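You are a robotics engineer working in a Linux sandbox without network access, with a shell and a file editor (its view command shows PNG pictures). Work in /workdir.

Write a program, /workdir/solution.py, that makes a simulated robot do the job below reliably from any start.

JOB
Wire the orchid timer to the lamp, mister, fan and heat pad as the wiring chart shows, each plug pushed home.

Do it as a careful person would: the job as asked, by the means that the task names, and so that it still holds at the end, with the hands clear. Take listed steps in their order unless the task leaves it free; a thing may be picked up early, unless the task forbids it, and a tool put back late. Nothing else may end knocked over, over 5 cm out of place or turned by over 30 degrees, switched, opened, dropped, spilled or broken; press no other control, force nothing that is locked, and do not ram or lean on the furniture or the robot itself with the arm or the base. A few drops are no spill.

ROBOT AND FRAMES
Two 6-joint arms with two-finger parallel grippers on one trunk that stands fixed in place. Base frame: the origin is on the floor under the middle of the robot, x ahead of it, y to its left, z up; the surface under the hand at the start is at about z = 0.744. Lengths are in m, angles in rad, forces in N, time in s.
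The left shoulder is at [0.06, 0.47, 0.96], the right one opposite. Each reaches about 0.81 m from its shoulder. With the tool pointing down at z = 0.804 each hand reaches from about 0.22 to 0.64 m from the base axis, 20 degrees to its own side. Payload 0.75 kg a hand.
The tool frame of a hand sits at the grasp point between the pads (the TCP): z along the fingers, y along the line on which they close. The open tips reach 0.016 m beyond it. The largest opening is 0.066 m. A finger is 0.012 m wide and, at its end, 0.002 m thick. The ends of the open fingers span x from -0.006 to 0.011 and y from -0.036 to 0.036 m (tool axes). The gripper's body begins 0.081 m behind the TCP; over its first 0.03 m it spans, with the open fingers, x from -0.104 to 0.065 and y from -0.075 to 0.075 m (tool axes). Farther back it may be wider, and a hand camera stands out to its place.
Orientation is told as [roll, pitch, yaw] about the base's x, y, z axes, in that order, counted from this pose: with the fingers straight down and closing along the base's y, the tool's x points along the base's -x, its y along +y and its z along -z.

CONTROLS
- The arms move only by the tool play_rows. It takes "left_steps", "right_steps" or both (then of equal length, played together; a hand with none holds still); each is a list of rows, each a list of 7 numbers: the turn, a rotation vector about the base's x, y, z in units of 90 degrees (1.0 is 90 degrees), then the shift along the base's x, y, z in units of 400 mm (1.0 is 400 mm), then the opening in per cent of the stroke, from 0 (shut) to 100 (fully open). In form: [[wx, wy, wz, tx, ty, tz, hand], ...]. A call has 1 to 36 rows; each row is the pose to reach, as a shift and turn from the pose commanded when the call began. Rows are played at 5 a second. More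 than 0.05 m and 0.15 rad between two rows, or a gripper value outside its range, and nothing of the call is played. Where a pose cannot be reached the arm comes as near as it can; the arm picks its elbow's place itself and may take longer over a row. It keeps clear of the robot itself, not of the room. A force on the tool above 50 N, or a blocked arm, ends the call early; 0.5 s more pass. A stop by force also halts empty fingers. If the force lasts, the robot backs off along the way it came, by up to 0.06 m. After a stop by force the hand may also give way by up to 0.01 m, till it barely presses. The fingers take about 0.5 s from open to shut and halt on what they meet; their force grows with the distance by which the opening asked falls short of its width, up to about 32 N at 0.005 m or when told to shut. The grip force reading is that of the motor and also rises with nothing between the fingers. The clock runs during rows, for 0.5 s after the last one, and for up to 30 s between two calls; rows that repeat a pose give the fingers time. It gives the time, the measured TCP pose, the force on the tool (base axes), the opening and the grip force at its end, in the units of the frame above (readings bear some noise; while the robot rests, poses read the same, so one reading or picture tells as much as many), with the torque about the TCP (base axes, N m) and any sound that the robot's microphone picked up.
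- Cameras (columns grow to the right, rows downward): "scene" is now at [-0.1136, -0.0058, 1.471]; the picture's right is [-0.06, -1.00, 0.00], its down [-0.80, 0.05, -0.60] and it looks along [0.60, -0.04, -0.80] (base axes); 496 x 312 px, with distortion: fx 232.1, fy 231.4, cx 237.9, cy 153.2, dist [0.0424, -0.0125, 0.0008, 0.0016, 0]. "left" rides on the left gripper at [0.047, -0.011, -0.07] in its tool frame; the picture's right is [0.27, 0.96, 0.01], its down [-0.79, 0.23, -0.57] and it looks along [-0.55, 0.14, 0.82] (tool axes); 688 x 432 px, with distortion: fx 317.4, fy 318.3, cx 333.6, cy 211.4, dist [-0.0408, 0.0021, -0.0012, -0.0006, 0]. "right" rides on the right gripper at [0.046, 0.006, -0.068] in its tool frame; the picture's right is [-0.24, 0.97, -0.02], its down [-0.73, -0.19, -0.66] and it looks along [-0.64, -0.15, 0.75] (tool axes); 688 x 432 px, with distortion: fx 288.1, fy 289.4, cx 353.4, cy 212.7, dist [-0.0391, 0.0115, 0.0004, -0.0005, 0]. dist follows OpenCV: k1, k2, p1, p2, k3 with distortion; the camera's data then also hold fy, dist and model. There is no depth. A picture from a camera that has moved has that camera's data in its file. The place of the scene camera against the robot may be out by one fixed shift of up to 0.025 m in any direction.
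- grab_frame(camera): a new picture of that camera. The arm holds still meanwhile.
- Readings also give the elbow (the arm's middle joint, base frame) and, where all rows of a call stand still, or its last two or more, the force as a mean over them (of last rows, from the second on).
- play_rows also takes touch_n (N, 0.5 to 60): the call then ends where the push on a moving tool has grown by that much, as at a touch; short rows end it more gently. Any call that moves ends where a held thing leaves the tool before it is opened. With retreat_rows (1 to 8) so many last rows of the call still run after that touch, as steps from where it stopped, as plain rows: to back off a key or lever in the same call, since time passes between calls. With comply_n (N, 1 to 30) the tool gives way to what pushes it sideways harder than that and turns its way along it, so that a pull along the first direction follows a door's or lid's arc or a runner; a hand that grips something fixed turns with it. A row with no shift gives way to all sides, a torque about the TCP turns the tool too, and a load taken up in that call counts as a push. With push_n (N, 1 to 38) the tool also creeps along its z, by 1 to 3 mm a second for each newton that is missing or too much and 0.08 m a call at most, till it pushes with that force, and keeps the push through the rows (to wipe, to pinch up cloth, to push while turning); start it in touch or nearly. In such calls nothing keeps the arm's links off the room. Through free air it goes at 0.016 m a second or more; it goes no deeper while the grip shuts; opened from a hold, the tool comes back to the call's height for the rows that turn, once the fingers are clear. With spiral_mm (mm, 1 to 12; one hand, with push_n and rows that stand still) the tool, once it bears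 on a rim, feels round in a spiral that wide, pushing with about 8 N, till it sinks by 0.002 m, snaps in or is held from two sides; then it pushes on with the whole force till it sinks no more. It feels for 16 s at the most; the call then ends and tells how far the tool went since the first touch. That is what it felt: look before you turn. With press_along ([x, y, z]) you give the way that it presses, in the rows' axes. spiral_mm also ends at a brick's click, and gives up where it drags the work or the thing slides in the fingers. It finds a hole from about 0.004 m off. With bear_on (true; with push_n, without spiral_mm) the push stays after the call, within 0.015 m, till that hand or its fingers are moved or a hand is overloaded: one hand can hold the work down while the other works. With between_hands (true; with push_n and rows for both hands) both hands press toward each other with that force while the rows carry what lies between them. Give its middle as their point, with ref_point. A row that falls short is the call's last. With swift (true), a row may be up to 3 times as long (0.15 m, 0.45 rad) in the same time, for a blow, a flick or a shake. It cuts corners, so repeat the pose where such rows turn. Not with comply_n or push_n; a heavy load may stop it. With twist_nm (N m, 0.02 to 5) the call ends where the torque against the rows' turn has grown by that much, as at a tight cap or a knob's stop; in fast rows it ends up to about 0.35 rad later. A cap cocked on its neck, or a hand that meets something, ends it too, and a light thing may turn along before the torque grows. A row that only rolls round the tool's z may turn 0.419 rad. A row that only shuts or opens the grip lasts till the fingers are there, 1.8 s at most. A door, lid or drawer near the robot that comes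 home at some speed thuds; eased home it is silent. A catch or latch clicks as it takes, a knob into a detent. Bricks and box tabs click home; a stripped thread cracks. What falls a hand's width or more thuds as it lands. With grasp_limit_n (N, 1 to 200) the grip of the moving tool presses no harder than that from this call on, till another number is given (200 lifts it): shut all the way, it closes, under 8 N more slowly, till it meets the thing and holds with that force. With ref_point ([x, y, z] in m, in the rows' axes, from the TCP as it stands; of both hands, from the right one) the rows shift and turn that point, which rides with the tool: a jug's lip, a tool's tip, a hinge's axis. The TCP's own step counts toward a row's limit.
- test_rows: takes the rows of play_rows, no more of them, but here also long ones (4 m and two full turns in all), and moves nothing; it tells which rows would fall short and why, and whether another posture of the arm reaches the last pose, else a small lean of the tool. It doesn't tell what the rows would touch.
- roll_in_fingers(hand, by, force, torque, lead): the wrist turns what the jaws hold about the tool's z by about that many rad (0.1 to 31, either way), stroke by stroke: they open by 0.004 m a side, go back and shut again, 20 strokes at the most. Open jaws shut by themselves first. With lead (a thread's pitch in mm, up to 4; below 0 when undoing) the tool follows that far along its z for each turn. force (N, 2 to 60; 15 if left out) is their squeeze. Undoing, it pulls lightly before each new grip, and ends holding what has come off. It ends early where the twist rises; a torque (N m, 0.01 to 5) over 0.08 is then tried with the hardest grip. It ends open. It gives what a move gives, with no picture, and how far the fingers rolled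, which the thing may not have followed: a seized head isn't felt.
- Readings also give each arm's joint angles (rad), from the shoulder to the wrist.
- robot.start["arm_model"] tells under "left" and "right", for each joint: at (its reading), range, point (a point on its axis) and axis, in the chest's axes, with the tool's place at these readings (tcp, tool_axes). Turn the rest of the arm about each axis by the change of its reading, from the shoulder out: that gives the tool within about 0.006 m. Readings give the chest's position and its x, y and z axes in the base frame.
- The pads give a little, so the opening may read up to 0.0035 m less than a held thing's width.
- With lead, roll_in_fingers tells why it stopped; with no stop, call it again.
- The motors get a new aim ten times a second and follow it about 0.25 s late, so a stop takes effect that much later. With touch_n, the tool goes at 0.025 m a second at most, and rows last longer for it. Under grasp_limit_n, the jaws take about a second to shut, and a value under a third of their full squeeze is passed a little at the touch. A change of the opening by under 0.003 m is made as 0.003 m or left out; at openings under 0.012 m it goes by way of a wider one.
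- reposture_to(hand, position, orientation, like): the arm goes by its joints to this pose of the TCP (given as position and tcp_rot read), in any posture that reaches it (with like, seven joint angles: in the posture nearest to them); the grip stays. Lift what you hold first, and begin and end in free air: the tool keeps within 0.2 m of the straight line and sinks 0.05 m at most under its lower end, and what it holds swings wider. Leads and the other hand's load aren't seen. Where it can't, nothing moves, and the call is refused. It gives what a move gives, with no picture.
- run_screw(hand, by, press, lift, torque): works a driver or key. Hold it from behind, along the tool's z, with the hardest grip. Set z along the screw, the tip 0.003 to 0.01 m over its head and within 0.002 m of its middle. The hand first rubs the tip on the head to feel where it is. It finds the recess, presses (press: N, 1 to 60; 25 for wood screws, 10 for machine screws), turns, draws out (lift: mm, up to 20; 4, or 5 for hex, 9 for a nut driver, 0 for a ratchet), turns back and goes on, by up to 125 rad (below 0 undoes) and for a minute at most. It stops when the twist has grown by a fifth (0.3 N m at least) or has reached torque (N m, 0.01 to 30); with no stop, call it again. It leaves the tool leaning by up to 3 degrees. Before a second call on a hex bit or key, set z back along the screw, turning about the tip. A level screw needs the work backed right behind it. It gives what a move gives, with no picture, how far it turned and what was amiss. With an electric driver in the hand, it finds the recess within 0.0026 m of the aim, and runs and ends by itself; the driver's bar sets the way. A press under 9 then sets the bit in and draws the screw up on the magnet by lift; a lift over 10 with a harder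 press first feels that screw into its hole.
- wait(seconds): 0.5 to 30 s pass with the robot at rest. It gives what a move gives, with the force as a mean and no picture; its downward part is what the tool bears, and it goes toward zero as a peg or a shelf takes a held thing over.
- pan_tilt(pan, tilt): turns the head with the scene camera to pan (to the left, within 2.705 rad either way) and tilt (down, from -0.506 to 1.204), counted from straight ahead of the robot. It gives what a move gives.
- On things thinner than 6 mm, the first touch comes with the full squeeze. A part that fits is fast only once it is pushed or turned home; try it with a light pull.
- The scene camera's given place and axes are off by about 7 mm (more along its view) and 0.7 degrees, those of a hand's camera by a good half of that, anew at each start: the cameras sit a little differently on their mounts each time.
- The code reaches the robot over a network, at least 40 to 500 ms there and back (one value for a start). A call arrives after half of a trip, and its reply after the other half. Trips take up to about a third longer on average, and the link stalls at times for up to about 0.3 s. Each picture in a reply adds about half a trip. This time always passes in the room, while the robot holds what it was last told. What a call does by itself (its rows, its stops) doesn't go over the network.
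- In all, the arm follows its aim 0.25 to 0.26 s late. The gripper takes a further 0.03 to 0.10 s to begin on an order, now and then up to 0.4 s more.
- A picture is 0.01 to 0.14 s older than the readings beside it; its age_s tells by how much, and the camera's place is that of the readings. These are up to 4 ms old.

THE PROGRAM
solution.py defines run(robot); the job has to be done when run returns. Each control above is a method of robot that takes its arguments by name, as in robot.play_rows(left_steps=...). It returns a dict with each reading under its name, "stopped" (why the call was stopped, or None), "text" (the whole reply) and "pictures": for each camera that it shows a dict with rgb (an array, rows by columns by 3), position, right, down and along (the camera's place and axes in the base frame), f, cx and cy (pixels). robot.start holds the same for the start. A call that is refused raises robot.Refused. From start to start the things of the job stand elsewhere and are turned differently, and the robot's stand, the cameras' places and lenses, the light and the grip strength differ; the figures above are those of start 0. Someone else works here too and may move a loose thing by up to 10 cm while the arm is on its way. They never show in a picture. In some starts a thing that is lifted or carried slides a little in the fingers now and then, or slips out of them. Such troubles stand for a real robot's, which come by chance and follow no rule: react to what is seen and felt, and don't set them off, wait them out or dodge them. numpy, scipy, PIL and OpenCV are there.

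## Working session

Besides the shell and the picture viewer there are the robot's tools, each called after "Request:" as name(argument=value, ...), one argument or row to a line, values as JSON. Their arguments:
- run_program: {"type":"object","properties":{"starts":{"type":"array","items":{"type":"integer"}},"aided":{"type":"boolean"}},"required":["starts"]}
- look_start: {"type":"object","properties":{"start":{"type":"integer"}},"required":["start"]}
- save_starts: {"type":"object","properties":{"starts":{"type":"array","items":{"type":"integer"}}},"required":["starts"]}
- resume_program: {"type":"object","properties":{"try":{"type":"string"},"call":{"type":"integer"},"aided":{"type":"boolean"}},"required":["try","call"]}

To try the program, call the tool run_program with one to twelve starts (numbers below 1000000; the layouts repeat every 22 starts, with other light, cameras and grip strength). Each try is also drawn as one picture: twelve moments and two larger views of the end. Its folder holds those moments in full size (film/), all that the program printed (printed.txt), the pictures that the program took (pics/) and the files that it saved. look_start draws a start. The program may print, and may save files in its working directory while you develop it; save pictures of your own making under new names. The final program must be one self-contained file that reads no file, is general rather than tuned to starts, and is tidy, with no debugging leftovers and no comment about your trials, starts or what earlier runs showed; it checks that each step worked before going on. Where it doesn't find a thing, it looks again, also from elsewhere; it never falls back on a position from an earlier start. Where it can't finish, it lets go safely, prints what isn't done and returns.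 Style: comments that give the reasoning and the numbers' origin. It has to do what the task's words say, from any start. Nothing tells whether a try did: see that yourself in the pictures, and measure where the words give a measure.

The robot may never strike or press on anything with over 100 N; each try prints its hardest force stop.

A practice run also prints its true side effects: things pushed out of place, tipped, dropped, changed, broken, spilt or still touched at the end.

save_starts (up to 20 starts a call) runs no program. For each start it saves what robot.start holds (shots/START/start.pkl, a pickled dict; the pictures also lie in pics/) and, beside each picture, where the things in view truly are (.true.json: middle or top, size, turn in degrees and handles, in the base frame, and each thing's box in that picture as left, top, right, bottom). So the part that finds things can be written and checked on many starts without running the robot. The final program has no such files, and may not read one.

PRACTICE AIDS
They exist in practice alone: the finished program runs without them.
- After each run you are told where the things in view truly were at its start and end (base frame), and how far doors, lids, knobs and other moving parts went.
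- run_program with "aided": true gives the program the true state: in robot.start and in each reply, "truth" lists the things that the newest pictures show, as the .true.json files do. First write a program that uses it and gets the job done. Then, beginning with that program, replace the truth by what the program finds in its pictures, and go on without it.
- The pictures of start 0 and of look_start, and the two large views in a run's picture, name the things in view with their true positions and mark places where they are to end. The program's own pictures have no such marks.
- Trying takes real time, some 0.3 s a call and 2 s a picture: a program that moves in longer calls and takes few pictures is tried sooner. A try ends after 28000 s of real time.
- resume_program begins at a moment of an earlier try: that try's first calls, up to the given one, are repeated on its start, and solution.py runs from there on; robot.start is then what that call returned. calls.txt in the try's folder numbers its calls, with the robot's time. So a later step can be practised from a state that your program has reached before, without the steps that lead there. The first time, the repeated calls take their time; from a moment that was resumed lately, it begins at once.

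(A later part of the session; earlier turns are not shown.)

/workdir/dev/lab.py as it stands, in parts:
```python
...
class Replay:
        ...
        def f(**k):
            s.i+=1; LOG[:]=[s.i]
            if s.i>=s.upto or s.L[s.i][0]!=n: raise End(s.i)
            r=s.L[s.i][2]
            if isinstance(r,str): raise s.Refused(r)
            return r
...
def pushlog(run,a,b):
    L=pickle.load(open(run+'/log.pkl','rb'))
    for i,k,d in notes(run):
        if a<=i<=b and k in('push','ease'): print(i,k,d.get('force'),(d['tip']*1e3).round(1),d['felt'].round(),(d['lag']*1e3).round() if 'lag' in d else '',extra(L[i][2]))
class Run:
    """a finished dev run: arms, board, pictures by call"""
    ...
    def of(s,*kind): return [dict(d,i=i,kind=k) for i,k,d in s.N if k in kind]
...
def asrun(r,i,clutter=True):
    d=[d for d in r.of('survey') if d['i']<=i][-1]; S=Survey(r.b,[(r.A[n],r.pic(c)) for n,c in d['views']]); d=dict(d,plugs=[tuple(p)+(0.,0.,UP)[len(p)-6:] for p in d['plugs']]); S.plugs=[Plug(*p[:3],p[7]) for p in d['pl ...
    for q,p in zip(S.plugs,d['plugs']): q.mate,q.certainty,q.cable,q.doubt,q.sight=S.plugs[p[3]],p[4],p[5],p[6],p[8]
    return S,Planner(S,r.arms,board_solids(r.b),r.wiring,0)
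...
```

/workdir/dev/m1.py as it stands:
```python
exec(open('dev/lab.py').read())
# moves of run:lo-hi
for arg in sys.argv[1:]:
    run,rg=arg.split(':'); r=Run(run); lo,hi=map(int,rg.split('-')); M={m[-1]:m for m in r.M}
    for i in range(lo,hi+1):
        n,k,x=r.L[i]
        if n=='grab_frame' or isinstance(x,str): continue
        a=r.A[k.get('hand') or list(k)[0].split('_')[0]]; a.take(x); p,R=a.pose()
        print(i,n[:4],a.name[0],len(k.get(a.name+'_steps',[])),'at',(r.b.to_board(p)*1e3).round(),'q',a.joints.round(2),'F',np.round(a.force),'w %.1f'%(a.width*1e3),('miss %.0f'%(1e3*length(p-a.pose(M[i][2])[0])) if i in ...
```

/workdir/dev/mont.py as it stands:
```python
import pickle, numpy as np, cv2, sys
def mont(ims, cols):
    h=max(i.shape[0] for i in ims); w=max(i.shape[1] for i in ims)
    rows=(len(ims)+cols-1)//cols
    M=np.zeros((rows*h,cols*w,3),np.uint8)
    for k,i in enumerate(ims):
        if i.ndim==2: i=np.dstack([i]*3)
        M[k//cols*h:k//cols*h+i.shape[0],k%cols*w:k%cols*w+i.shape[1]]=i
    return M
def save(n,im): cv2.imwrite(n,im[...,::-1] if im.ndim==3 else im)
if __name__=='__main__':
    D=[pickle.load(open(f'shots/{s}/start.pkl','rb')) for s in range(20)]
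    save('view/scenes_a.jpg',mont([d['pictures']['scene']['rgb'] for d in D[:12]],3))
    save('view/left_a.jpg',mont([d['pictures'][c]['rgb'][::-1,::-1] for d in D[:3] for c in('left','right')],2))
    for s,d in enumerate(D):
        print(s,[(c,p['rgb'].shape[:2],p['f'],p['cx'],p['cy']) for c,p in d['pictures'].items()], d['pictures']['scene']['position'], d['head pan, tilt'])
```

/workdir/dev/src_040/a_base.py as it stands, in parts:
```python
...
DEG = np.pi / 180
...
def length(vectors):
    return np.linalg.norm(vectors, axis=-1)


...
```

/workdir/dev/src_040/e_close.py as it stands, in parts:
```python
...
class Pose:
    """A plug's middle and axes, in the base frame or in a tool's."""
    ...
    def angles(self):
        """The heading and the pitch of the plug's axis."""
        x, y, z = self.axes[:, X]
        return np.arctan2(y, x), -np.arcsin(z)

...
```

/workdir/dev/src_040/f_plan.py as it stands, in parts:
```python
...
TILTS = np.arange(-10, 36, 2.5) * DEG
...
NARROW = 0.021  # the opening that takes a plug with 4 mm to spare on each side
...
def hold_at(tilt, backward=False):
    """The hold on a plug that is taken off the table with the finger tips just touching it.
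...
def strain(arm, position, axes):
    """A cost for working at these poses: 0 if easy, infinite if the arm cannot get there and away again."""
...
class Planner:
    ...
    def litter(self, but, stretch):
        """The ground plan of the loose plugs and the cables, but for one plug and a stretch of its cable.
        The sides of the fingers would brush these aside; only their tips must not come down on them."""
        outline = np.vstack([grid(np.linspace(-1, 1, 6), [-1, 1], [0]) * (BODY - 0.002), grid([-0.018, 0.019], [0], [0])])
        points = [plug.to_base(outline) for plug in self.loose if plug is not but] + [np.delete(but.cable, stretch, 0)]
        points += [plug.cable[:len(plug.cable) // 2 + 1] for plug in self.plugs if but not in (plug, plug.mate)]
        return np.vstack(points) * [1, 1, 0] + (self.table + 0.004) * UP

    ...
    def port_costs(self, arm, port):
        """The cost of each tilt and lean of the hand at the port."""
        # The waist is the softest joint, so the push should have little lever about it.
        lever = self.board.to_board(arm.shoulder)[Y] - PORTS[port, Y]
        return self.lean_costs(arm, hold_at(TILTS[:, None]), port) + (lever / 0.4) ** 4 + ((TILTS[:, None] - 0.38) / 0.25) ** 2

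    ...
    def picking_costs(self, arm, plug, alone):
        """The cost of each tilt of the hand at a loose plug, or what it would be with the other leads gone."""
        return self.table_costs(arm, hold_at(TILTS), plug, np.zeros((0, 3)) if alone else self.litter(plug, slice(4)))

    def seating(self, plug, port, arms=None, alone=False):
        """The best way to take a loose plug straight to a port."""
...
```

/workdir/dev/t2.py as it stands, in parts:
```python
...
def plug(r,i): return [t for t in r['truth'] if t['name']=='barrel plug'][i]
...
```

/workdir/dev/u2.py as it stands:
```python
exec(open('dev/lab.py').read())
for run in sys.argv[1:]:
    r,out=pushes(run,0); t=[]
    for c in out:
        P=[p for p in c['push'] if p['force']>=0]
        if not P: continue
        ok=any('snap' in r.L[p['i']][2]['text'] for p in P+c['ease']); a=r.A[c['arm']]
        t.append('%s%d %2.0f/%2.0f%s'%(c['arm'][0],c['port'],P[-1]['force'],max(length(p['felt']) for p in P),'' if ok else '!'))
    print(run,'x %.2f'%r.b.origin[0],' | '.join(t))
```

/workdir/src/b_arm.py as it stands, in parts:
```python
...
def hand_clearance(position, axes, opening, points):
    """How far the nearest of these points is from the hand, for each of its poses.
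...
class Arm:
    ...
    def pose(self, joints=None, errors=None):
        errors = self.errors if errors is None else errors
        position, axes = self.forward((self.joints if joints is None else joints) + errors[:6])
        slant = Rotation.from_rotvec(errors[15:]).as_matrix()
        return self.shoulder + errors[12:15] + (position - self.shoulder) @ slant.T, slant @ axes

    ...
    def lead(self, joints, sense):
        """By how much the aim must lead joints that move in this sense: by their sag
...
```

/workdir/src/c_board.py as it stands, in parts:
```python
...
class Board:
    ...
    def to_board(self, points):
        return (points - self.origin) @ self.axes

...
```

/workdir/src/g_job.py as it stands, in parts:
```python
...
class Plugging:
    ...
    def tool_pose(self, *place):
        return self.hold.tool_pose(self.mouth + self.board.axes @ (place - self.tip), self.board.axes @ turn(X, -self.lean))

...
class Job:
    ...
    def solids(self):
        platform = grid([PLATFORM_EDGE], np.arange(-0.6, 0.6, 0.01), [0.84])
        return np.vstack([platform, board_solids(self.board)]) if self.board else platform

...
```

Request:
run_program(
  starts=[3302,45103,700000,907,19345,250016],
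)

```text
start 3302: the program ran to its end; ended at 858 s after 436 calls; force stops 0; side effects: none; picture: runs/041_start3302/film.png
truly, at the start (base frame, m): black lead middle [0.307, 0.118, 0.736]; barrel plug middle [0.265, 0.235, 0.74], turned 179.0 degrees; barrel plug middle [0.39, 0.225, 0.74], turned 152.0 degrees; black lead middle [0.29, -0.065, 0.737]; barrel plug middle [0.367, 0.001, 0.74], turned 101.0 degrees; barrel plug middle [0.434, -0.124, 0.74], turned 70.0 degrees; black lead middle [0.339, -0.078, 0.736]; barrel plug middle [0.462, -0.085, 0.74], turned 68.0 degrees; barrel plug middle [0.432, -0.159, 0.74], turned 68.0 degrees; black lead middle [0.373, -0.188, 0.736]; barrel plug middle [0.508, -0.205, 0.74], turned 69.0 degrees; barrel plug middle [0.45, -0.264, 0.74], turned 63.0 degrees; perch middle [0.286, 0.378, 0.752], turned -101.0 degrees; perch middle [0.296, 0.431, 0.752], turned -101.0 degrees; ant moat middle [0.416, 0.417, 0.743], turned 68.0 degrees; perch block middle [0.315, 0.454, 0.743], turned -101.0 degrees
truly, at the end (base frame, m): black lead middle [0.375, 0.091, 0.747]; barrel plug middle [0.479, 0.167, 0.768], turned 98.0 degrees; barrel plug middle [0.495, 0.041, 0.768], turned 97.0 degrees; black lead middle [0.396, 0.144, 0.754]; barrel plug middle [0.464, 0.301, 0.768], turned 99.0 degrees; barrel plug middle [0.5, 0.003, 0.768], turned 97.0 degrees; black lead middle [0.406, -0.154, 0.748]; barrel plug middle [0.509, -0.073, 0.768], turned 97.0 degrees; barrel plug middle [0.525, -0.199, 0.768], turned 97.0 degrees; black lead middle [0.438, -0.195, 0.755]; barrel plug middle [0.505, -0.035, 0.768], turned 98.0 degrees; barrel plug middle [0.543, -0.333, 0.768], turned 96.0 degrees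; perch middle [0.296, 0.431, 0.752], turned -101.0 degrees; perch middle [0.306, 0.483, 0.752], turned -101.0 degrees; perch middle [0.286, 0.378, 0.752], turned -101.0 degrees; perch block middle [0.315, 0.454, 0.743], turned -101.0 degrees
59 l 2; 100 l 1; 143 l 0; 186 r 3; 233 r 4; 281 r 7; 330 r 6; 377 r 5; All eight plugs are home, as the chart shows.

start 45103: the program ran to its end; ended at 1517 s after 783 calls; force stops 0; side effects: none; picture: runs/041_start45103/film.png
truly, at the start (base frame, m): black lead middle [0.351, 0.407, 0.74]; barrel plug middle [0.371, 0.556, 0.745], turned 163.0 degrees; barrel plug middle [0.445, 0.452, 0.745], turned 166.0 degrees; black lead middle [0.312, 0.198, 0.74]; barrel plug middle [0.399, 0.279, 0.745], turned 106.0 degrees; barrel plug middle [0.436, 0.203, 0.745], turned 134.0 degrees; black lead middle [0.304, 0.051, 0.74]; barrel plug middle [0.425, 0.076, 0.745], turned 92.0 degrees; barrel plug middle [0.415, 0.043, 0.745], turned 97.0 degrees; black lead middle [0.421, -0.155, 0.74]; barrel plug middle [0.539, -0.115, 0.745], turned 91.0 degrees; barrel plug middle [0.533, -0.218, 0.745], turned 70.0 degrees; ant moat middle [0.405, 0.572, 0.747], turned 112.0 degrees; nectar bottle middle [0.419, 0.676, 0.822], turned 84.0 degrees; perch middle [0.221, 0.531, 0.757], turned -102.0 degrees; perch middle [0.233, 0.584, 0.757], turned -102.0 degrees
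truly, at the end (base frame, m): black lead middle [0.396, 0.309, 0.759]; barrel plug middle [0.448, 0.476, 0.773], turned 106.0 degrees; barrel plug middle [0.515, 0.184, 0.773], turned 102.0 degrees; black lead middle [0.38, 0.264, 0.752]; barrel plug middle [0.478, 0.345, 0.773], turned 103.0 degrees; barrel plug middle [0.506, 0.222, 0.773], turned 104.0 degrees; black lead middle [0.437, 0.018, 0.752]; barrel plug middle [0.533, 0.107, 0.773], turned 104.0 degrees; barrel plug middle [0.561, -0.015, 0.773], turned 103.0 degrees; black lead middle [0.475, -0.022, 0.759]; barrel plug middle [0.524, 0.146, 0.773], turned 103.0 degrees; barrel plug middle [0.592, -0.146, 0.773], turned 102.0 degrees; perch middle [0.221, 0.531, 0.757], turned -102.0 degrees; perch middle [0.233, 0.584, 0.757], turned -102.0 degrees; perch block middle [0.252, 0.608, 0.748], turned -102.0 degrees; perch middle [0.245, 0.637, 0.757], turned -102.0 degrees
57 l 2; 96 l 1; 129 l drag; 159 r 6; 200 l 5; 235 r shift; 265 r 7; Looking again: a plug did not snap home.
312 r 7; 357 l 3; 407 l 0; 453 l shift; 487 l shift; 518 r drag; 547 l shift; 595 r drag; 636 r drag; 680 l shift; 726 l 4; All eight plugs are home, as the chart shows.

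start 700000: the program ran to its end; ended at 780 s after 419 calls; force stops 0; side effects: none; picture: runs/041_start700000/film.png
truly, at the start (base frame, m): black lead middle [0.391, 0.191, 0.733]; barrel plug middle [0.514, 0.166, 0.736], turned 58.0 degrees; barrel plug middle [0.473, 0.111, 0.736], turned 68.0 degrees; black lead middle [0.32, -0.033, 0.734]; barrel plug middle [0.389, 0.068, 0.736], turned 120.0 degrees; barrel plug middle [0.46, -0.048, 0.736], turned 96.0 degrees; black lead middle [0.361, -0.028, 0.733]; barrel plug middle [0.486, 0.024, 0.736], turned 95.0 degrees; barrel plug middle [0.446, -0.139, 0.736], turned 50.0 degrees; black lead middle [0.279, -0.368, 0.733]; barrel plug middle [0.324, -0.262, 0.736], turned 155.0 degrees; barrel plug middle [0.407, -0.334, 0.736], turned 124.0 degrees; perch middle [0.365, 0.363, 0.751], turned -112.0 degrees; perch middle [0.386, 0.418, 0.751], turned -112.0 degrees; perch block middle [0.411, 0.439, 0.741], turned -112.0 degrees; perch middle [0.408, 0.472, 0.751], turned -112.0 degrees
truly, at the end (base frame, m): black lead middle [0.416, 0.033, 0.746]; barrel plug middle [0.537, 0.085, 0.764], turned 82.0 degrees; barrel plug middle [0.518, -0.043, 0.764], turned 82.0 degrees; black lead middle [0.457, 0.065, 0.753]; barrel plug middle [0.56, 0.217, 0.764], turned 85.0 degrees; barrel plug middle [0.512, -0.08, 0.764], turned 83.0 degrees; black lead middle [0.421, -0.15, 0.748]; barrel plug middle [0.502, -0.153, 0.764], turned 81.0 degrees; barrel plug middle [0.482, -0.28, 0.764], turned 79.0 degrees; black lead middle [0.403, -0.252, 0.747]; barrel plug middle [0.507, -0.116, 0.764], turned 82.0 degrees; barrel plug middle [0.464, -0.414, 0.764], turned 81.0 degrees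; perch middle [0.386, 0.418, 0.751], turned -112.0 degrees; perch middle [0.365, 0.363, 0.751], turned -112.0 degrees; perch middle [0.408, 0.472, 0.751], turned -112.0 degrees; perch block middle [0.411, 0.439, 0.741], turned -112.0 degrees
58 r 3; 96 r 6; 138 r 5; 179 l 0; 225 l 2; 273 l 1; 319 r 7; 360 r 4; All eight plugs are home, as the chart shows.

start 907: the program ran to its end; ended at 809 s after 463 calls; force stops 0; side effects: none; picture: runs/041_start907/film.png
truly, at the start (base frame, m): black lead middle [0.366, 0.347, 0.75]; barrel plug middle [0.462, 0.441, 0.754], turned 129.0 degrees; barrel plug middle [0.489, 0.286, 0.754], turned 72.0 degrees; black lead middle [0.372, 0.19, 0.75]; barrel plug middle [0.502, 0.166, 0.754], turned 70.0 degrees; barrel plug middle [0.457, 0.147, 0.754], turned 103.0 degrees; black lead middle [0.365, -0.048, 0.75]; barrel plug middle [0.465, 0.024, 0.754], turned 107.0 degrees; barrel plug middle [0.488, -0.052, 0.754], turned 107.0 degrees; black lead middle [0.322, -0.146, 0.751]; barrel plug middle [0.395, -0.029, 0.754], turned 139.0 degrees; barrel plug middle [0.452, -0.186, 0.754], turned 75.0 degrees; perch middle [0.315, 0.485, 0.768], turned -105.0 degrees; perch middle [0.33, 0.542, 0.768], turned -105.0 degrees; perch block middle [0.352, 0.567, 0.758], turned -105.0 degrees; perch middle [0.345, 0.599, 0.768], turned -105.0 degrees
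truly, at the end (base frame, m): black lead middle [0.416, 0.28, 0.765]; barrel plug middle [0.488, 0.439, 0.783], turned 97.0 degrees; barrel plug middle [0.516, 0.141, 0.782], turned 94.0 degrees; black lead middle [0.393, 0.234, 0.763]; barrel plug middle [0.501, 0.305, 0.782], turned 96.0 degrees; barrel plug middle [0.511, 0.18, 0.782], turned 95.0 degrees; black lead middle [0.448, -0.056, 0.763]; barrel plug middle [0.519, 0.101, 0.782], turned 97.0 degrees; barrel plug middle [0.548, -0.197, 0.783], turned 94.0 degrees; black lead middle [0.417, -0.015, 0.765]; barrel plug middle [0.524, 0.061, 0.783], turned 95.0 degrees; barrel plug middle [0.536, -0.063, 0.783], turned 95.0 degrees; perch middle [0.315, 0.485, 0.768], turned -105.0 degrees; perch middle [0.33, 0.542, 0.768], turned -105.0 degrees; perch block middle [0.352, 0.567, 0.758], turned -105.0 degrees; perch middle [0.345, 0.599, 0.768], turned -105.0 degrees
57 l drag; 88 r 7; 132 l 4; 181 r 6; 222 l 1; 267 l 2; 311 l 3; 357 l 0; 402 r 5; All eight plugs are home, as the chart shows.

start 19345: the program ran to its end; ended at 773 s after 417 calls; force stops 0; side effects: none; picture: runs/041_start19345/film.png
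truly, at the start (base frame, m): black lead middle [0.288, 0.261, 0.746]; barrel plug middle [0.424, 0.281, 0.75], turned 77.0 degrees; barrel plug middle [0.375, 0.201, 0.75], turned 93.0 degrees; black lead middle [0.279, 0.08, 0.746]; barrel plug middle [0.399, 0.087, 0.75], turned 87.0 degrees; barrel plug middle [0.39, 0.056, 0.75], turned 88.0 degrees; black lead middle [0.321, -0.156, 0.746]; barrel plug middle [0.457, -0.125, 0.75], turned 93.0 degrees; barrel plug middle [0.409, -0.222, 0.75], turned 64.0 degrees; black lead middle [0.276, -0.324, 0.746]; barrel plug middle [0.384, -0.279, 0.75], turned 112.0 degrees; barrel plug middle [0.397, -0.346, 0.75], turned 91.0 degrees
truly, at the end (base frame, m): black lead middle [0.404, 0.127, 0.764]; barrel plug middle [0.485, 0.282, 0.777], turned 93.0 degrees; barrel plug middle [0.494, -0.019, 0.777], turned 92.0 degrees; black lead middle [0.378, 0.078, 0.757]; barrel plug middle [0.487, 0.147, 0.778], turned 93.0 degrees; barrel plug middle [0.492, 0.018, 0.777], turned 92.0 degrees; black lead middle [0.388, -0.17, 0.758]; barrel plug middle [0.496, -0.094, 0.778], turned 93.0 degrees; barrel plug middle [0.501, -0.223, 0.778], turned 92.0 degrees; black lead middle [0.417, -0.209, 0.766]; barrel plug middle [0.495, -0.057, 0.778], turned 93.0 degrees; barrel plug middle [0.509, -0.357, 0.778], turned 92.0 degrees; perch middle [0.354, 0.495, 0.763], turned -63.0 degrees; perch middle [0.329, 0.544, 0.763], turned -63.0 degrees; perch middle [0.379, 0.446, 0.763], turned -63.0 degrees; nectar bottle middle [0.456, 0.538, 0.827], turned 99.0 degrees
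60 r 5; 103 r 6; 145 l 1; 191 l 2; 230 l 0; 278 l 3; 320 r 4; 362 r 7; All eight plugs are home, as the chart shows.

start 250016: the program ran to its end; ended at 797 s after 400 calls; force stops 0; side effects: none; picture: runs/041_start250016/film.png
truly, at the start (base frame, m): black lead middle [0.363, 0.348, 0.738]; barrel plug middle [0.488, 0.296, 0.742], turned 35.0 degrees; barrel plug middle [0.338, 0.207, 0.742], turned 20.0 degrees; black lead middle [0.338, 0.037, 0.738]; barrel plug middle [0.378, 0.14, 0.742], turned 139.0 degrees; barrel plug middle [0.457, 0.093, 0.742], turned 103.0 degrees; black lead middle [0.311, -0.053, 0.739]; barrel plug middle [0.398, 0.038, 0.742], turned 115.0 degrees; barrel plug middle [0.443, -0.085, 0.742], turned 91.0 degrees; black lead middle [0.271, -0.196, 0.738]; barrel plug middle [0.383, -0.191, 0.742], turned 80.0 degrees; barrel plug middle [0.381, -0.261, 0.742], turned 73.0 degrees; ant moat middle [0.48, 0.474, 0.744], turned 138.0 degrees; perch middle [0.393, 0.498, 0.753], turned -56.0 degrees; perch middle [0.364, 0.541, 0.753], turned -56.0 degrees
truly, at the end (base frame, m): black lead middle [0.442, 0.187, 0.756]; barrel plug middle [0.529, 0.337, 0.769], turned 90.0 degrees; barrel plug middle [0.523, 0.035, 0.769], turned 89.0 degrees; black lead middle [0.414, 0.128, 0.748]; barrel plug middle [0.525, 0.202, 0.769], turned 91.0 degrees; barrel plug middle [0.523, 0.073, 0.769], turned 90.0 degrees; black lead middle [0.411, -0.104, 0.75]; barrel plug middle [0.524, -0.039, 0.77], turned 90.0 degrees; barrel plug middle [0.522, -0.168, 0.77], turned 89.0 degrees; black lead middle [0.438, -0.151, 0.758]; barrel plug middle [0.524, -0.002, 0.77], turned 90.0 degrees; barrel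 plug middle [0.522, -0.303, 0.77], turned 88.0 degrees; perch middle [0.364, 0.541, 0.753], turned -56.0 degrees; perch middle [0.393, 0.498, 0.753], turned -56.0 degrees; perch middle [0.335, 0.584, 0.753], turned -56.0 degrees; perch block middle [0.36, 0.57, 0.745], turned -56.0 degrees
57 l 2; 93 l 1; 128 r 6; 165 r 5; 201 l 0; 245 l 3; 284 r 7; 318 r drag; 345 r 4; All eight plugs are home, as the chart shows.
```

```bash
cd /workdir && python3 dev/q10.py 041s45103:57,235,312,453,487,518,547,595,636,680,726,783 && python3 dev/u2.py 041s45103 041s3302 041s700000 041s907 041s19345 041s250016 && python3 - <<'EOF'
exec(open('dev/lab.py').read())
r=Run('041s45103')
for d in r.of('step'):
    if d['i']>440: print(d['i'],d['arm'],d['port'],d['direct'],(r.b.to_board(d['plug'][0])*1e3).round(),round((d['plug'][1]-r.b.heading)/DEG),'to',(r.b.to_board(d['spot'][0])*1e3).round(),round((d['spot'][1]-r.b.heading)/DEG),round(d['cost'],1))
print(r.b.values)
EOF
```

```text
041s45103 x 0.53 l2 10/18 | l1  5/14 | r6 11/25 | l5  6/23 | r7  2/11! | r7  5/25 | l3 11/23 | l0 10/17 | l4 11/23
041s3302 x 0.51 l2  8/21 | l1 12/24 | l0 12/25 | r3 10/27 | r4 14/27 | r7 14/28 | r6 10/25 | r5 14/27
041s700000 x 0.53 r3 10/26 | r6 12/23 | r5 14/27 | l0 14/25 | l2 12/33 | l1 12/27 | r7 12/24 | r4 16/28
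041s907 x 0.53 r7 12/28 | l4 16/29 | r6 11/33 | l1 12/25 | l2 14/26 | l3 14/28 | l0 12/25 | r5 12/33
041s19345 x 0.51 r5 11/24 | r6 10/24 | l1 16/23 | l2  6/25 | l0 16/24 | l3 12/30 | r4 12/33 | r7  8/21
041s250016 x 0.54 l2  6/23 | l1  6/17 | r6  6/18 | r5  6/22 | l0  8/20 | l3  6/24 | r7  6/14 | r4  8/23
453 left 4 None [-203.  -83.  -26.] 76 to [-160.  -20.  -29.] 0 5.6
487 left 4 None [-112.  -58.  -27.] 33 to [-100.    0.  -29.] 0 7.1
518 right 4 None [-64. -51. -29.] 23 to [-169. -111.  -29.] 63 22.5
547 left 4 None [-111.  -56.  -26.] 35 to [-100.    0.  -29.] 0 5.0
595 right 4 None [-83. -54. -29.] 23 to [-170. -112.  -29.] 59 22.9
636 right 4 None [-92. -54. -29.] 23 to [-165. -146.  -29.] 73 22.9
680 left 4 None [-143.  -83.  -27.] 46 to [-140.  -20.  -29.] 0 8.2
726 left 4 True [-102.  -55.  -30.] 29 to [-102.  -55.  -30.] 29 3.2
[0.5295 0.1748 0.7737 0.2353 1.0395 0.0004]
```

View /workdir/view/a.png

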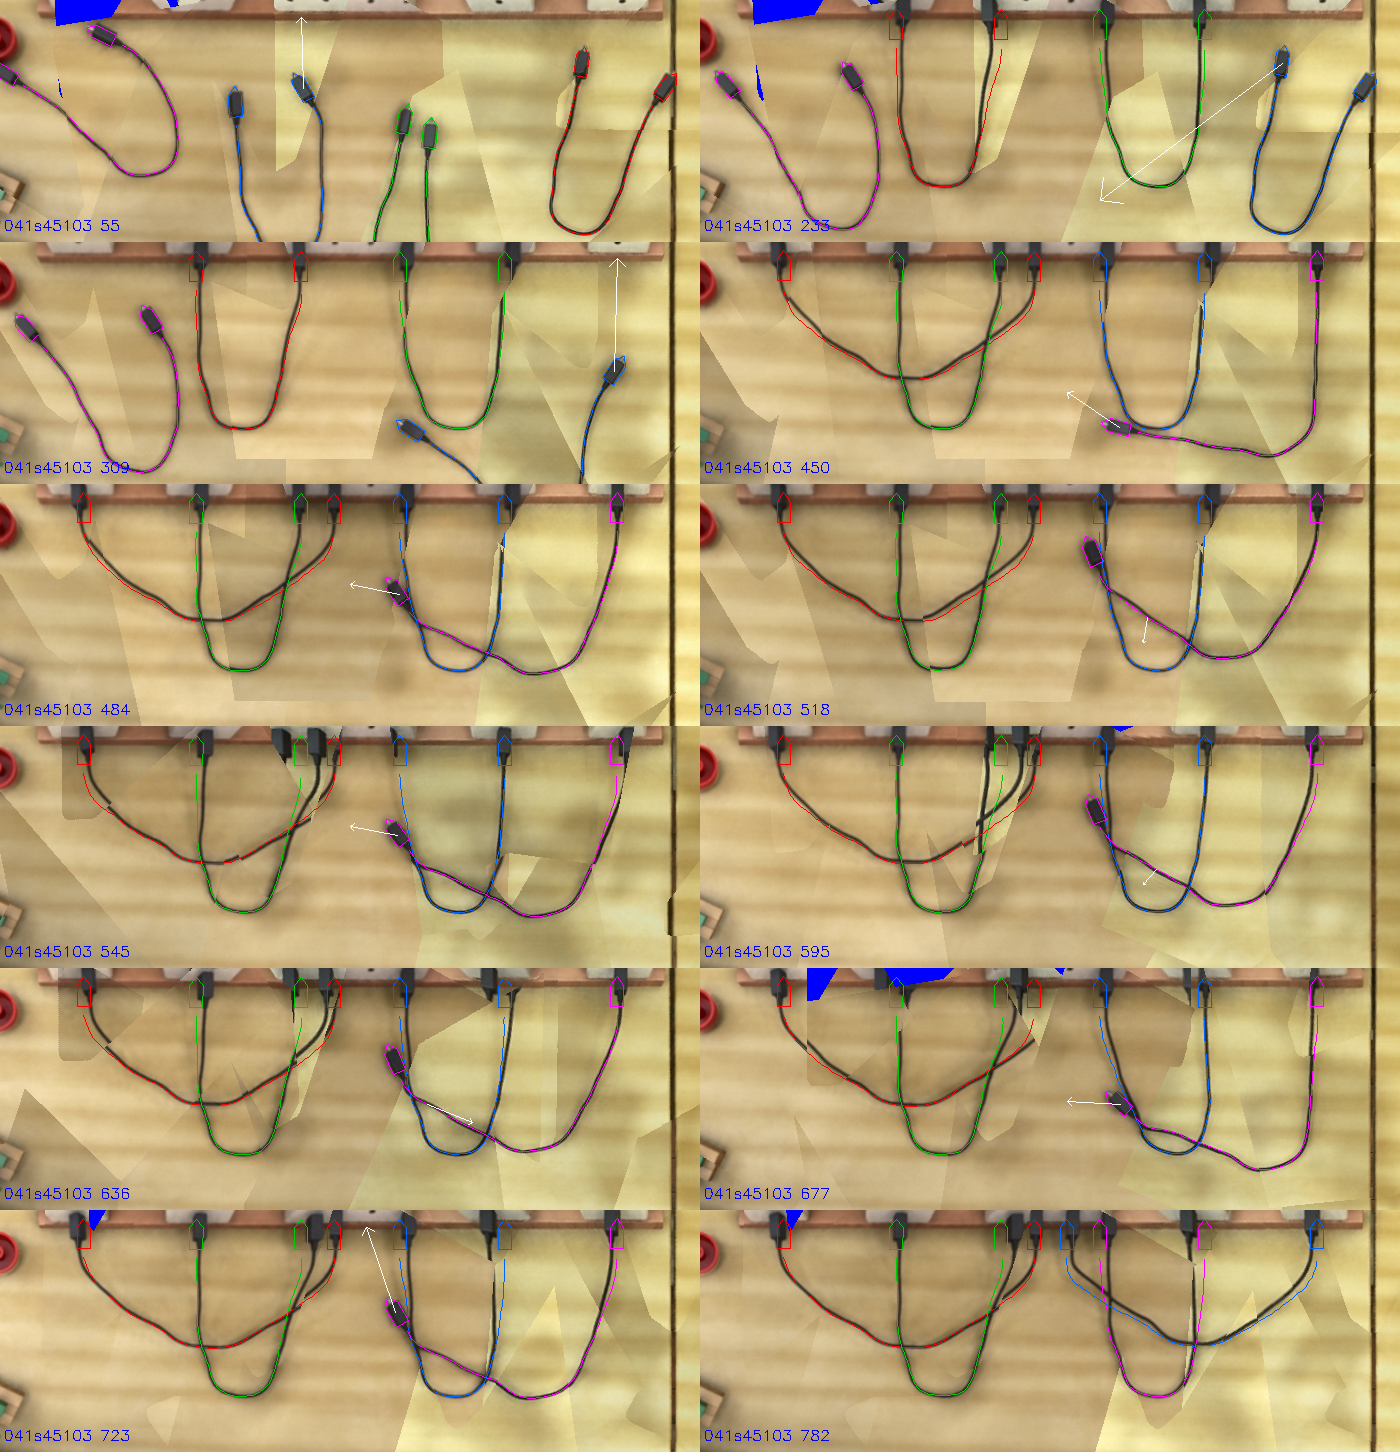

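```bash
cd /workdir && cat > dev/p6.py <<'EOF'
exec(open('dev/lab.py').read())
np.set_printoptions(precision=1,linewidth=220)
run,ii=sys.argv[1].split(':'); r=Run(run); print('tilts',TILTS/DEG)
for n,i in enumerate(map(int,ii.split(','))):
    S,P=asrun(r,i); s=[d for d in r.of('step') if d['i']>=i][0]; plug=min(P.plugs,key=lambda p:length(p.centre-s['plug'][0]))
    for a in r.arms:
        if not n: print('port',s['port'],a.name,P.port_costs(a,s['port']).min(1))
        if P.port_costs(a,s['port']).min()==np.inf: continue
        for close in (0,1):
            if close: plug.centre,plug.heading=s['plug'][:2]; f=[d for d in r.of('fit') if d['i']==s['i']]; plug.pitch=Pose(f[0]['centre'],f[0]['axes']).angles()[1] if f else 0
            pos,ax=hold_at(TILTS).tool_pose(plug.centre,plug.axes); lit=P.litter(plug,slice(4))
            print(i,a.name,'close' if close else '',(r.b.to_board(plug.centre)*1e3).round(),round((plug.heading-r.b.heading)/DEG),'pitch',round(plug.pitch/DEG),'seat',P.seating(plug,s['port'],[a]).cost); P.picking_costs.cache_clear()
            print('   strain',strain(a,pos,ax)); print('   solid',1e3*hand_clearance(pos,ax,NARROW,np.vstack(list(P.solids.values())))); print('   litter',1e3*hand_clearance(pos,ax,NARROW,lit))
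EOF
python3 dev/p6.py 041s45103:450,484,545,723; python3 - <<'EOF'
exec(open('dev/lab.py').read())
r=Run('041s45103'); pushlog(r.run,275,296)
for d in r.of('hold','check','front'):
    if 265<d['i']<290: print(d)
EOF
python3 dev/m1.py 041s45103:272-296 | cut -c1-200
```

```text
tilts [-10.   -7.5  -5.   -2.5   0.    2.5   5.    7.5  10.   12.5  15.   17.5  20.   22.5  25.   27.5  30.   32.5  35. ]
port 4 left [inf inf inf inf inf inf 4.1 3.  2.2 1.7 1.4 1.3 1.2 1.2 1.2 1.3 1.5 1.7 2. ]
450 left  [-202.  -83.  -29.] 75 pitch 0 seat inf
   strain [0.  0.  0.  0.  0.  0.  0.  0.  0.  0.  0.  0.2 inf inf inf inf inf inf inf]
   solid [69.6 69.6 69.6 69.6 69.6 69.6 69.6 69.6 69.6 69.6 73.  73.4 76.  79.2 82.5 85.7 88.9 92.  95.1]
   litter [-0.1 -0.2 -0.4 -0.5 -0.7 -0.7 -0.7 -0.6 -0.6 -0.6 -0.6 -0.6 -0.7 -0.6 -0.4 -0.3 -0.1  0.   0.1]
450 left close [-203.  -83.  -26.] 76 pitch 3 seat 2.574136073632239
   strain [0.  0.  0.  0.  0.  0.  0.  0.  0.  0.  0.  0.  0.2 inf inf inf inf inf inf]
   solid [71.4 71.4 71.4 71.4 71.4 71.4 71.4 71.4 71.4 71.4 71.4 74.4 74.9 77.1 80.2 83.2 86.2 89.2 92.2]
   litter [1.4 1.2 1.1 0.9 0.7 0.8 0.8 0.8 0.8 0.8 0.8 0.8 0.8 1.1 1.4 1.7 1.9 2.2 2.4]
port 4 right [inf inf inf inf inf inf inf inf inf inf inf inf inf inf inf inf inf inf inf]
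484 left  [-111.  -56.  -29.] 33 pitch 0 seat inf
   strain [0. 0. 0. 0. 0. 0. 0. 0. 0. 0. 0. 0. 0. 0. 0. 0. 0. 0. 0.]
   solid [ 8.9 13.8 18.9 24.  28.5 31.2 34.  36.9 39.7 42.6 45.  46.6 47.9 48.7 49.3 49.8 50.2 50.5 50.6]
   litter [-1.9 -2.  -2.2 -2.3 -2.5 -2.4 -2.4 -2.3 -2.2 -2.1 -1.9 -1.7 -1.5 -1.3 -1.1 -0.9 -0.8 -0.6 -0.4]
484 left close [-112.  -58.  -27.] 33 pitch 6 seat inf
   strain [0. 0. 0. 0. 0. 0. 0. 0. 0. 0. 0. 0. 0. 0. 0. 0. 0. 0. 0.]
   solid [ 0.3  4.9  9.6 14.4 19.  24.9 30.5 33.4 36.3 39.1 42.  45.  46.8 48.4 49.7 50.4 50.9 51.3 51.6]
   litter [-0.7 -1.  -1.2 -1.5 -1.7 -1.5 -1.3 -1.  -0.9 -0.7 -0.6 -0.5 -0.5 -0.4 -0.5 -0.5 -0.6 -0.8 -0.9]
545 left  [-110.  -57.  -29.] 37 pitch 0 seat inf
   strain [0. 0. 0. 0. 0. 0. 0. 0. 0. 0. 0. 0. 0. 0. 0. 0. 0. 0. 0.]
   solid [ 9.  14.  19.  24.  28.5 31.1 33.7 35.8 37.7 39.6 41.3 42.9 44.3 45.1 45.7 46.2 46.6 46.9 47.1]
   litter [-1.6 -1.5 -1.5 -1.6 -1.7 -1.6 -1.5 -1.4 -1.3 -1.3 -1.2 -1.2 -1.1 -1.1 -1.1 -1.1 -1.1 -1.1 -1.2]
545 left close [-111.  -56.  -26.] 35 pitch 6 seat 2.4720238574603384
   strain [0. 0. 0. 0. 0. 0. 0. 0. 0. 0. 0. 0. 0. 0. 0. 0. 0. 0. 0.]
   solid [-0.2  3.8  8.6 13.5 18.5 23.9 29.8 33.3 35.4 37.3 39.2 40.9 42.5 44.  45.4 46.2 46.7 47.1 47.4]
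   litter [ 0.8  0.7  0.4  0.1 -0.3 -0.1 -0.   0.1  0.2  0.2  0.2  0.2  0.1  0.2  0.6  0.9  1.2  1.3  1.2]
723 left  [-105.  -56.  -29.] 31 pitch 0 seat inf
   strain [0. 0. 0. 0. 0. 0. 0. 0. 0. 0. 0. 0. 0. 0. 0. 0. 0. 0. 0.]
   solid [ 9.  13.9 18.8 24.  28.5 31.1 33.7 35.8 37.7 39.6 41.3 43.  44.3 45.1 45.7 46.2 46.6 46.9 47.1]
   litter [-2.6 -2.9 -3.3 -3.4 -3.4 -3.2 -3.1 -3.  -2.8 -2.6 -2.4 -2.2 -2.  -1.8 -1.7 -1.6 -1.6 -1.6 -1.7]
723 left close [-102.  -55.  -30.] 29 pitch 6 seat inf
   strain [0. 0. 0. 0. 0. 0. 0. 0. 0. 0. 0. 0. 0. 0. 0. 0. 0. 0. 0.]
   solid [-1.8  2.7  7.3 11.6 16.6 22.1 27.3 29.5 31.7 33.8 35.7 37.5 39.3 40.9 42.4 43.1 43.8 44.4 44.8]
   litter [-2.1 -2.2 -2.3 -2.4 -2.5 -2.4 -2.3 -2.3 -2.2 -2.1 -2.1 -2.  -2.  -2.  -2.  -2.  -2.  -2.  -2.1]
283 push 0.0 [-3.8 -1.2 -5.5] [-9. -4.  3.] [ -1.  -3. -17. -11.   1.   8.] []
284 push 1.0 [-0.1  1.4  5. ] [ 2.  1. -5.] [  4. -37. -13. -12.  -6.   9.] []
285 push 2.0 [ 2.6 -7.  -3.2] [-9. -4.  4.] [  3.  -4. -18.  -5.   5.   4.] []
287 ease None [ 2.4 -6.9 -4. ] [ 1.  0. -2.]  []
{'arm': 'right', 'centre': array([ 0.0039, -0.0019,  0.0159]), 'axes': array([[-0.9192, -0.0053, -0.3939],
       [-0.0079,  1.    ,  0.0048],
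       [ 0.3938,  0.0076, -0.9192]]), 'width': 0.0126, 'i': 275, 'kind': 'hold'}
{'arm': 'right', 'port': 7, 'tilt': np.float64(0.40480496427161927), 'lean': np.float64(0.0), 'i': 280, 'kind': 'front'}
{'arm': 'right', 'call': 281, 'before': (array([ 0.0039, -0.    ,  0.0159]), array([[-0.9192,  0.    , -0.3938],
       [-0.    ,  1.    ,  0.    ],
       [ 0.3938,  0.    , -0.9192]])), 'centre': array([ 0.0029, -0.0003,  0.0125]), 'axes': array([[-0.7965,  0.0018, -0.6047],
       [ 0.0021,  1.    ,  0.0003],
       [ 0.6047, -0.001 , -0.7965]]), 'share': np.float32(0.9722222), 'i': 281, 'kind': 'check'}
272 play r 2 at [-136. -315.  -18.] q [ 0.87  0.78  1.56 -0.91  0.81  1.83] F [-10.  -9.  13.] w 20.6 miss 4 
274 play r 4 at [-137. -313.  -18.] q [ 0.89  0.79  1.6  -1.04  0.8   1.93] F [-6. -1. 19.] w 21.3 miss 5 
275 play r 3 at [-137. -313.  -18.] q [ 0.89  0.79  1.6  -1.05  0.8   1.94] F [-5. -5. 16.] w 12.6   hold
276 play r 5 at [-149. -304.   26.] q [ 0.92  0.68  1.63 -0.97  0.86  1.86] F [ 6.  6. -6.] w 12.6 miss 1 
277 play r 13 at [ -57. -321.   35.] q [ 0.65  0.76  1.32 -0.32  0.73  0.52] F [-8. -6.  3.] w 12.6 miss 5 
278 play r 4 at [ -39. -321.   11.] q [ 0.64  0.86  1.22 -0.31  0.72  0.49] F [-6. -5.  3.] w 12.6 miss 5 
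279 play r 2 at [ -37. -321.   18.] q [ 0.64  0.85  1.21 -0.32  0.73  0.5 ] F [ 6.  4. -5.] w 12.6 miss 3 
280 play r 2 at [ -38. -321.   16.] q [ 0.64  0.85  1.22 -0.32  0.72  0.5 ] F [-2. -2.  1.] w 12.6 miss 1  front
282 play r 8 at [ -31. -320.   12.] q [ 0.67  0.8   1.42 -0.77  0.4   0.95] F [ 9.  9. -7.] w 12.6 miss 1 
283 play r 2 at [ -32. -321.    6.] q [ 0.66  0.82  1.42 -0.75  0.41  0.93] F [-8. -6.  3.] w 12.6   push
284 play r 2 at [ -29. -318.   16.] q [ 0.66  0.8   1.41 -0.76  0.4   0.94] F [ 2.  2. -5.] w 12.6   push
285 play r 2 at [ -26. -326.    8.] q [ 0.65  0.82  1.4  -0.74  0.41  0.92] F [-8. -6.  4.] w 12.6   push
287 play r 5 at [ -26. -326.    7.] q [ 0.65  0.82  1.4  -0.73  0.41  0.91] F [ 1.  1. -2.] w 12.6   ease
288 play r 5 at [ -44. -318.   12.] q [ 0.68  0.77  1.49 -0.84  0.39  1.03] F [ 9.  7. -6.] w 12.6 miss 2 
289 play r 9 at [-137. -312.   24.] q [ 0.89  0.69  1.61 -0.97  0.85  1.84] F [ 7.  7. -6.] w 12.6 miss 2 
290 play r 7 at [-138. -315.  -18.] q [ 0.89  0.78  1.6  -1.03  0.8   1.92] F [-8. -8. 12.] w 12.6 miss 2 
291 play r 3 at [-138. -315.  -18.] q [ 0.89  0.78  1.6  -1.03  0.8   1.92] F [-11. -11.  14.] w 19.6  
292 play r 8 at [-151. -306.   67.] q [ 0.92  0.59  1.63 -0.9   0.93  1.77] F [ 0.  0. -5.] w 20.6 miss 1  trouble
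293 play r 16 at [-241. -218.  225.] q [0.71 0.35 1.41 0.5  1.37 1.01] F [10.  8.  1.] w 66.1 miss 2 
295 play r 9 at [-291. -352.  232.] q [0.41 0.17 1.71 0.54 1.63 0.14] F [ 9.  4. -1.] w 66.1 miss 1 
```

```bash
cd /workdir && cat > dev/m2.py <<'EOF'
exec(open('dev/lab.py').read())
np.set_printoptions(precision=0,linewidth=220)
run,n,lo,hi=sys.argv[1:5]; r=Run(run); a=[a for a in r.arms if a.name[0]==n][0]
for name,q0,goal,sense,aim,got,rows,i in r.M:
    if name==a.name and int(lo)<=i<=int(hi):
        trim=aim-goal-a.lead(goal,sense)
        print(i,rows,'dq',((goal-q0)[:3]*1e3).round(),'sense',sense[:3].round(1).tolist(),'lack',((goal-got)[:3]*1e3).round(),'trim',(trim[:3]*1e3).round(),'aim-got',((aim-got)[:3]*1e3).round(),'miss',((a.pose(got)[0]-a.pose(goal)[0])*1e3).round(),'z %.0f'%(1e3*r.b.to_board(a.pose(goal)[0])[2]))
EOF
python3 dev/m2.py 041s45103 r 159 335 | awk '$NF<60'
```

```text
160 11 dq [-119.  -44.  186.] sense [-1.0, -1.0, 1.0] lack [-1.  0. 10.] trim [ 0. -0.  0.] aim-got [ -3. -43.  10.] miss [-0.  1.  3.] z 0
161 2 dq [-1.  0. 10.] sense [-1.0, -0.7, 1.0] lack [ 1.  2. -7.] trim [-0.  0.  2.] aim-got [ -2. -35.  -6.] miss [-0. -0. -1.] z 0
163 3 dq [ 2. 32. -5.] sense [1.0, 1.0, -1.0] lack [2. 1. 1.] trim [0. 0. 0.] aim-got [  5.  -6. -15.] miss [ 1. -0.  1.] z -16
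165 3 dq [ 8. -3. 29.] sense [1.0, -1.0, 1.0] lack [2. 1. 2.] trim [-0.  0. -0.] aim-got [  5. -42.   2.] miss [ 1. -0.  1.] z -19
167 4 dq [  21. -116.   69.] sense [1.0, -1.0, 1.0] lack [-1.  0.  1.] trim [-0.  0.  0.] aim-got [  2. -42.   1.] miss [-1.  0. -0.] z 28
168 10 dq [-340.  -89.  150.] sense [-1.0, -1.0, 1.0] lack [-0. -1.  3.] trim [ 0.  0. -0.] aim-got [ -3. -43.   2.] miss [ 1. -0. -0.] z 37
169 5 dq [ -18.   99. -106.] sense [-1.0, 1.0, -1.0] lack [ 2. -0.  1.] trim [0. 0. 0.] aim-got [ -0.  -7. -15.] miss [ 1. -1.  0.] z 12
171 3 dq [  2.  17. -21.] sense [1.0, 1.0, -1.0] lack [ 1. -3.  5.] trim [0. 0. 1.] aim-got [  4. -10. -11.] miss [ 1. -0. -1.] z 11
234 15 dq [ 162.  641. -415.] sense [1.0, 1.0, -1.0] lack [ 1. -4.  7.] trim [ 0. -1.  2.] aim-got [  4. -12.  -7.] miss [ 1.  0. -0.] z 40
236 9 dq [-94.  42.  64.] sense [-1.0, 1.0, 1.0] lack [-1. -1. -3.] trim [ 1. -1. -0.] aim-got [-3. -9. -3.] miss [-1. -1. -2.] z -0
237 2 dq [-1. -1. -3.] sense [-1.0, -0.8, -1.0] lack [ 1. -2.  8.] trim [ 1. -0.  2.] aim-got [ -1. -40.  -5.] miss [1. 2. 2.] z -0
238 2 dq [ 1. -2.  8.] sense [-0.1, -1.0, 1.0] lack [ 0. -1.  7.] trim [ 1.  0. -1.] aim-got [  0. -43.   6.] miss [2. 1. 2.] z -0
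239 2 dq [ 0. -1.  7.] sense [0.0, -1.0, 1.0] lack [ 0.  2. -6.] trim [ 1. -0.  1.] aim-got [  1. -39.  -5.] miss [ 0. -1.  0.] z -0
241 3 dq [  0.  35. -14.] sense [0.1, 1.0, -1.0] lack [ 1.  3. -7.] trim [ 1. -1.  4.] aim-got [  2.  -4. -19.] miss [-1. -1. -0.] z -16
243 2 dq [ -1.  12. -18.] sense [-0.9, 1.0, -1.0] lack [ 1.  3. -3.] trim [1. 0. 2.] aim-got [ -0.  -4. -16.] miss [ 0. -1.  1.] z -18
245 5 dq [  11. -110.   42.] sense [1.0, -1.0, 1.0] lack [-1. -2.  5.] trim [ 0.  1. -1.] aim-got [  2. -43.   4.] miss [1. 1. 1.] z 31
246 17 dq [ 470.   75. -131.] sense [1.0, 1.0, -1.0] lack [ 1. -1. -1.] trim [0. 0. 2.] aim-got [  4.  -8. -14.] miss [ 1. -1. -1.] z 28
247 6 dq [ 1. 73.  6.] sense [1.0, 1.0, -0.5] lack [-1. -2. -0.] trim [0. 0. 1.] aim-got [  3.  -9. -10.] miss [-0. -2. -1.] z -15
264 23 dq [ 710. 1306. -756.] sense [1.0, 1.0, -1.0] lack [ 1. -2.  3.] trim [0. 0. 2.] aim-got [  5.  -8. -10.] miss [ 1. -1. -0.] z 45
266 8 dq [-61. -14. 203.] sense [-1.0, -0.5, 1.0] lack [ 1.  2. -3.] trim [ 1.  0. -1.] aim-got [ -0. -28.  -3.] miss [ 1. -0.  0.] z -0
268 8 dq [58. 47. 71.] sense [1.0, 1.0, 1.0] lack [0. 5. 5.] trim [ 0.  0. -2.] aim-got [ 4. -0.  4.] miss [0. 1. 3.] z -21
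269 2 dq [0. 5. 5.] sense [1.0, 1.0, 1.0] lack [-2.  6. -0.] trim [ 1.  2. -0.] aim-got [1. 2. 0.] miss [0. 1. 3.] z -21
270 2 dq [-2.  6. -0.] sense [-1.0, 1.0, 0.8] lack [-3.  6. -2.] trim [ 1.  3. -0.] aim-got [-5.  3. -2.] miss [0. 1. 3.] z -21
271 2 dq [-3.  6. -2.] sense [-1.0, 1.0, -1.0] lack [-2.  6. -2.] trim [0. 5. 2.] aim-got [ -4.   6. -13.] miss [1. 1. 3.] z -21
272 2 dq [-2.  6. -2.] sense [-1.0, 1.0, -1.0] lack [-2.  6.  1.] trim [-0.  7.  1.] aim-got [ -5.   7. -11.] miss [1. 1. 3.] z -21
274 4 dq [24. 11. 38.] sense [1.0, 1.0, 1.0] lack [-3.  7.  3.] trim [-0.  8. -0.] aim-got [-1.  9.  3.] miss [1. 2. 5.] z -23
276 5 dq [  33. -113.   35.] sense [1.0, -1.0, 1.0] lack [ 3. -2.  4.] trim [-0.  1. -0.] aim-got [  6. -37.   4.] miss [ 1. -0. -1.] z 27
277 13 dq [-273.   75. -314.] sense [-1.0, 1.0, -1.0] lack [ 2. -9.  2.] trim [-1.  8.  2.] aim-got [ -1.  -7. -12.] miss [-1. -1. -5.] z 40
278 4 dq [-11.  89. -97.] sense [-1.0, 1.0, -1.0] lack [ 2. -7. -1.] trim [-1.  8.  2.] aim-got [ -1.  -5. -15.] miss [-1. -1. -4.] z 15
279 2 dq [ 2. -7. -1.] sense [1.0, -1.0, -1.0] lack [2. 1. 7.] trim [-0.  1.  1.] aim-got [  5. -39.  -8.] miss [ 1. -1.  2.] z 15
280 2 dq [2. 1. 7.] sense [1.0, 0.2, 1.0] lack [ 2.  2. -4.] trim [ 0.  4. -0.] aim-got [  5. -14.  -4.] miss [ 0. -1.  0.] z 15
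282 8 dq [ 29. -41. 199.] sense [-1.0, -1.0, 1.0] lack [0. 2. 1.] trim [-0.  1. -1.] aim-got [ -3. -37.  -1.] miss [ 0. -0.  1.] z 11
288 5 dq [ 26. -47.  87.] sense [1.0, -1.0, 1.0] lack [-4.  1. -1.] trim [ 1.  1. -1.] aim-got [ -0. -36.  -2.] miss [-1.  1.  1.] z 11
289 9 dq [213. -84. 128.] sense [1.0, -1.0, 1.0] lack [-3.  0.  2.] trim [ 1.  1. -1.] aim-got [  1. -34.   2.] miss [0. 2. 1.] z 23
290 7 dq [-3. 99. -9.] sense [-1.0, 1.0, -1.0] lack [ 0.  5. -2.] trim [-0.  6.  3.] aim-got [ -3.   5. -11.] miss [ 0. -1.  2.] z -20
311 23 dq [ 758. 1276. -662.] sense [1.0, 1.0, -1.0] lack [-1. -5. -4.] trim [1. 6. 3.] aim-got [  2.  -5. -16.] miss [-2. -2. -4.] z 44
313 9 dq [-99. -19. 180.] sense [-1.0, -1.0, 1.0] lack [-2.  0.  6.] trim [-0.  1. -1.] aim-got [ -4. -35.   5.] miss [1. 1. 2.] z 1
314 2 dq [-2.  0.  6.] sense [-1.0, -0.9, 1.0] lack [-1.  0. -2.] trim [-1.  1.  1.] aim-got [ -5. -34.  -1.] miss [-0.  0. -0.] z 1
316 4 dq [ 5. 36. 10.] sense [1.0, 1.0, 1.0] lack [-3. -2.  2.] trim [1. 6. 0.] aim-got [ 0. -2.  3.] miss [-2.  1. -1.] z -16
317 2 dq [-3. -2.  2.] sense [-1.0, -1.0, 1.0] lack [ 2.  0. -0.] trim [-1.  1.  1.] aim-got [ -2. -35.   1.] miss [-0. -0. -0.] z -16
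319 3 dq [6. 3. 9.] sense [1.0, 1.0, 1.0] lack [ 1.  3. -4.] trim [-0.  6.  1.] aim-got [ 3.  3. -3.] miss [ 0. -1.  1.] z -19
321 5 dq [  23. -115.   26.] sense [1.0, -1.0, 1.0] lack [ 3.  3. -3.] trim [-0.  1.  1.] aim-got [  6. -31.  -2.] miss [ 0. -0.  1.] z 30
322 10 dq [-183.  114. -262.] sense [-1.0, 1.0, -1.0] lack [-1. -2. -8.] trim [-1.  6.  3.] aim-got [ -5.  -3. -20.] miss [-2. -1. -3.] z 37
323 4 dq [ -15.   96. -105.] sense [-1.0, 1.0, -1.0] lack [ 0. -5. -3.] trim [-1.  6.  3.] aim-got [ -3.  -6. -16.] miss [-2. -1. -4.] z 12
324 2 dq [ 0. -5. -3.] sense [-0.6, -1.0, -1.0] lack [ 1.  1. -2.] trim [-0.  1.  2.] aim-got [ -1. -38. -15.] miss [-0. -1. -0.] z 12
326 3 dq [ -1.  17. -23.] sense [-1.0, 1.0, -1.0] lack [-0. -6.  0.] trim [-0.  4.  2.] aim-got [ -3.  -8. -14.] miss [ 0. -1. -3.] z 11
327 2 dq [-0. -6.  0.] sense [-1.0, -1.0, -0.9] lack [ 0. -4.  2.] trim [-0.  2.  2.] aim-got [ -3. -43. -11.] miss [ 0. -0. -2.] z 11
```

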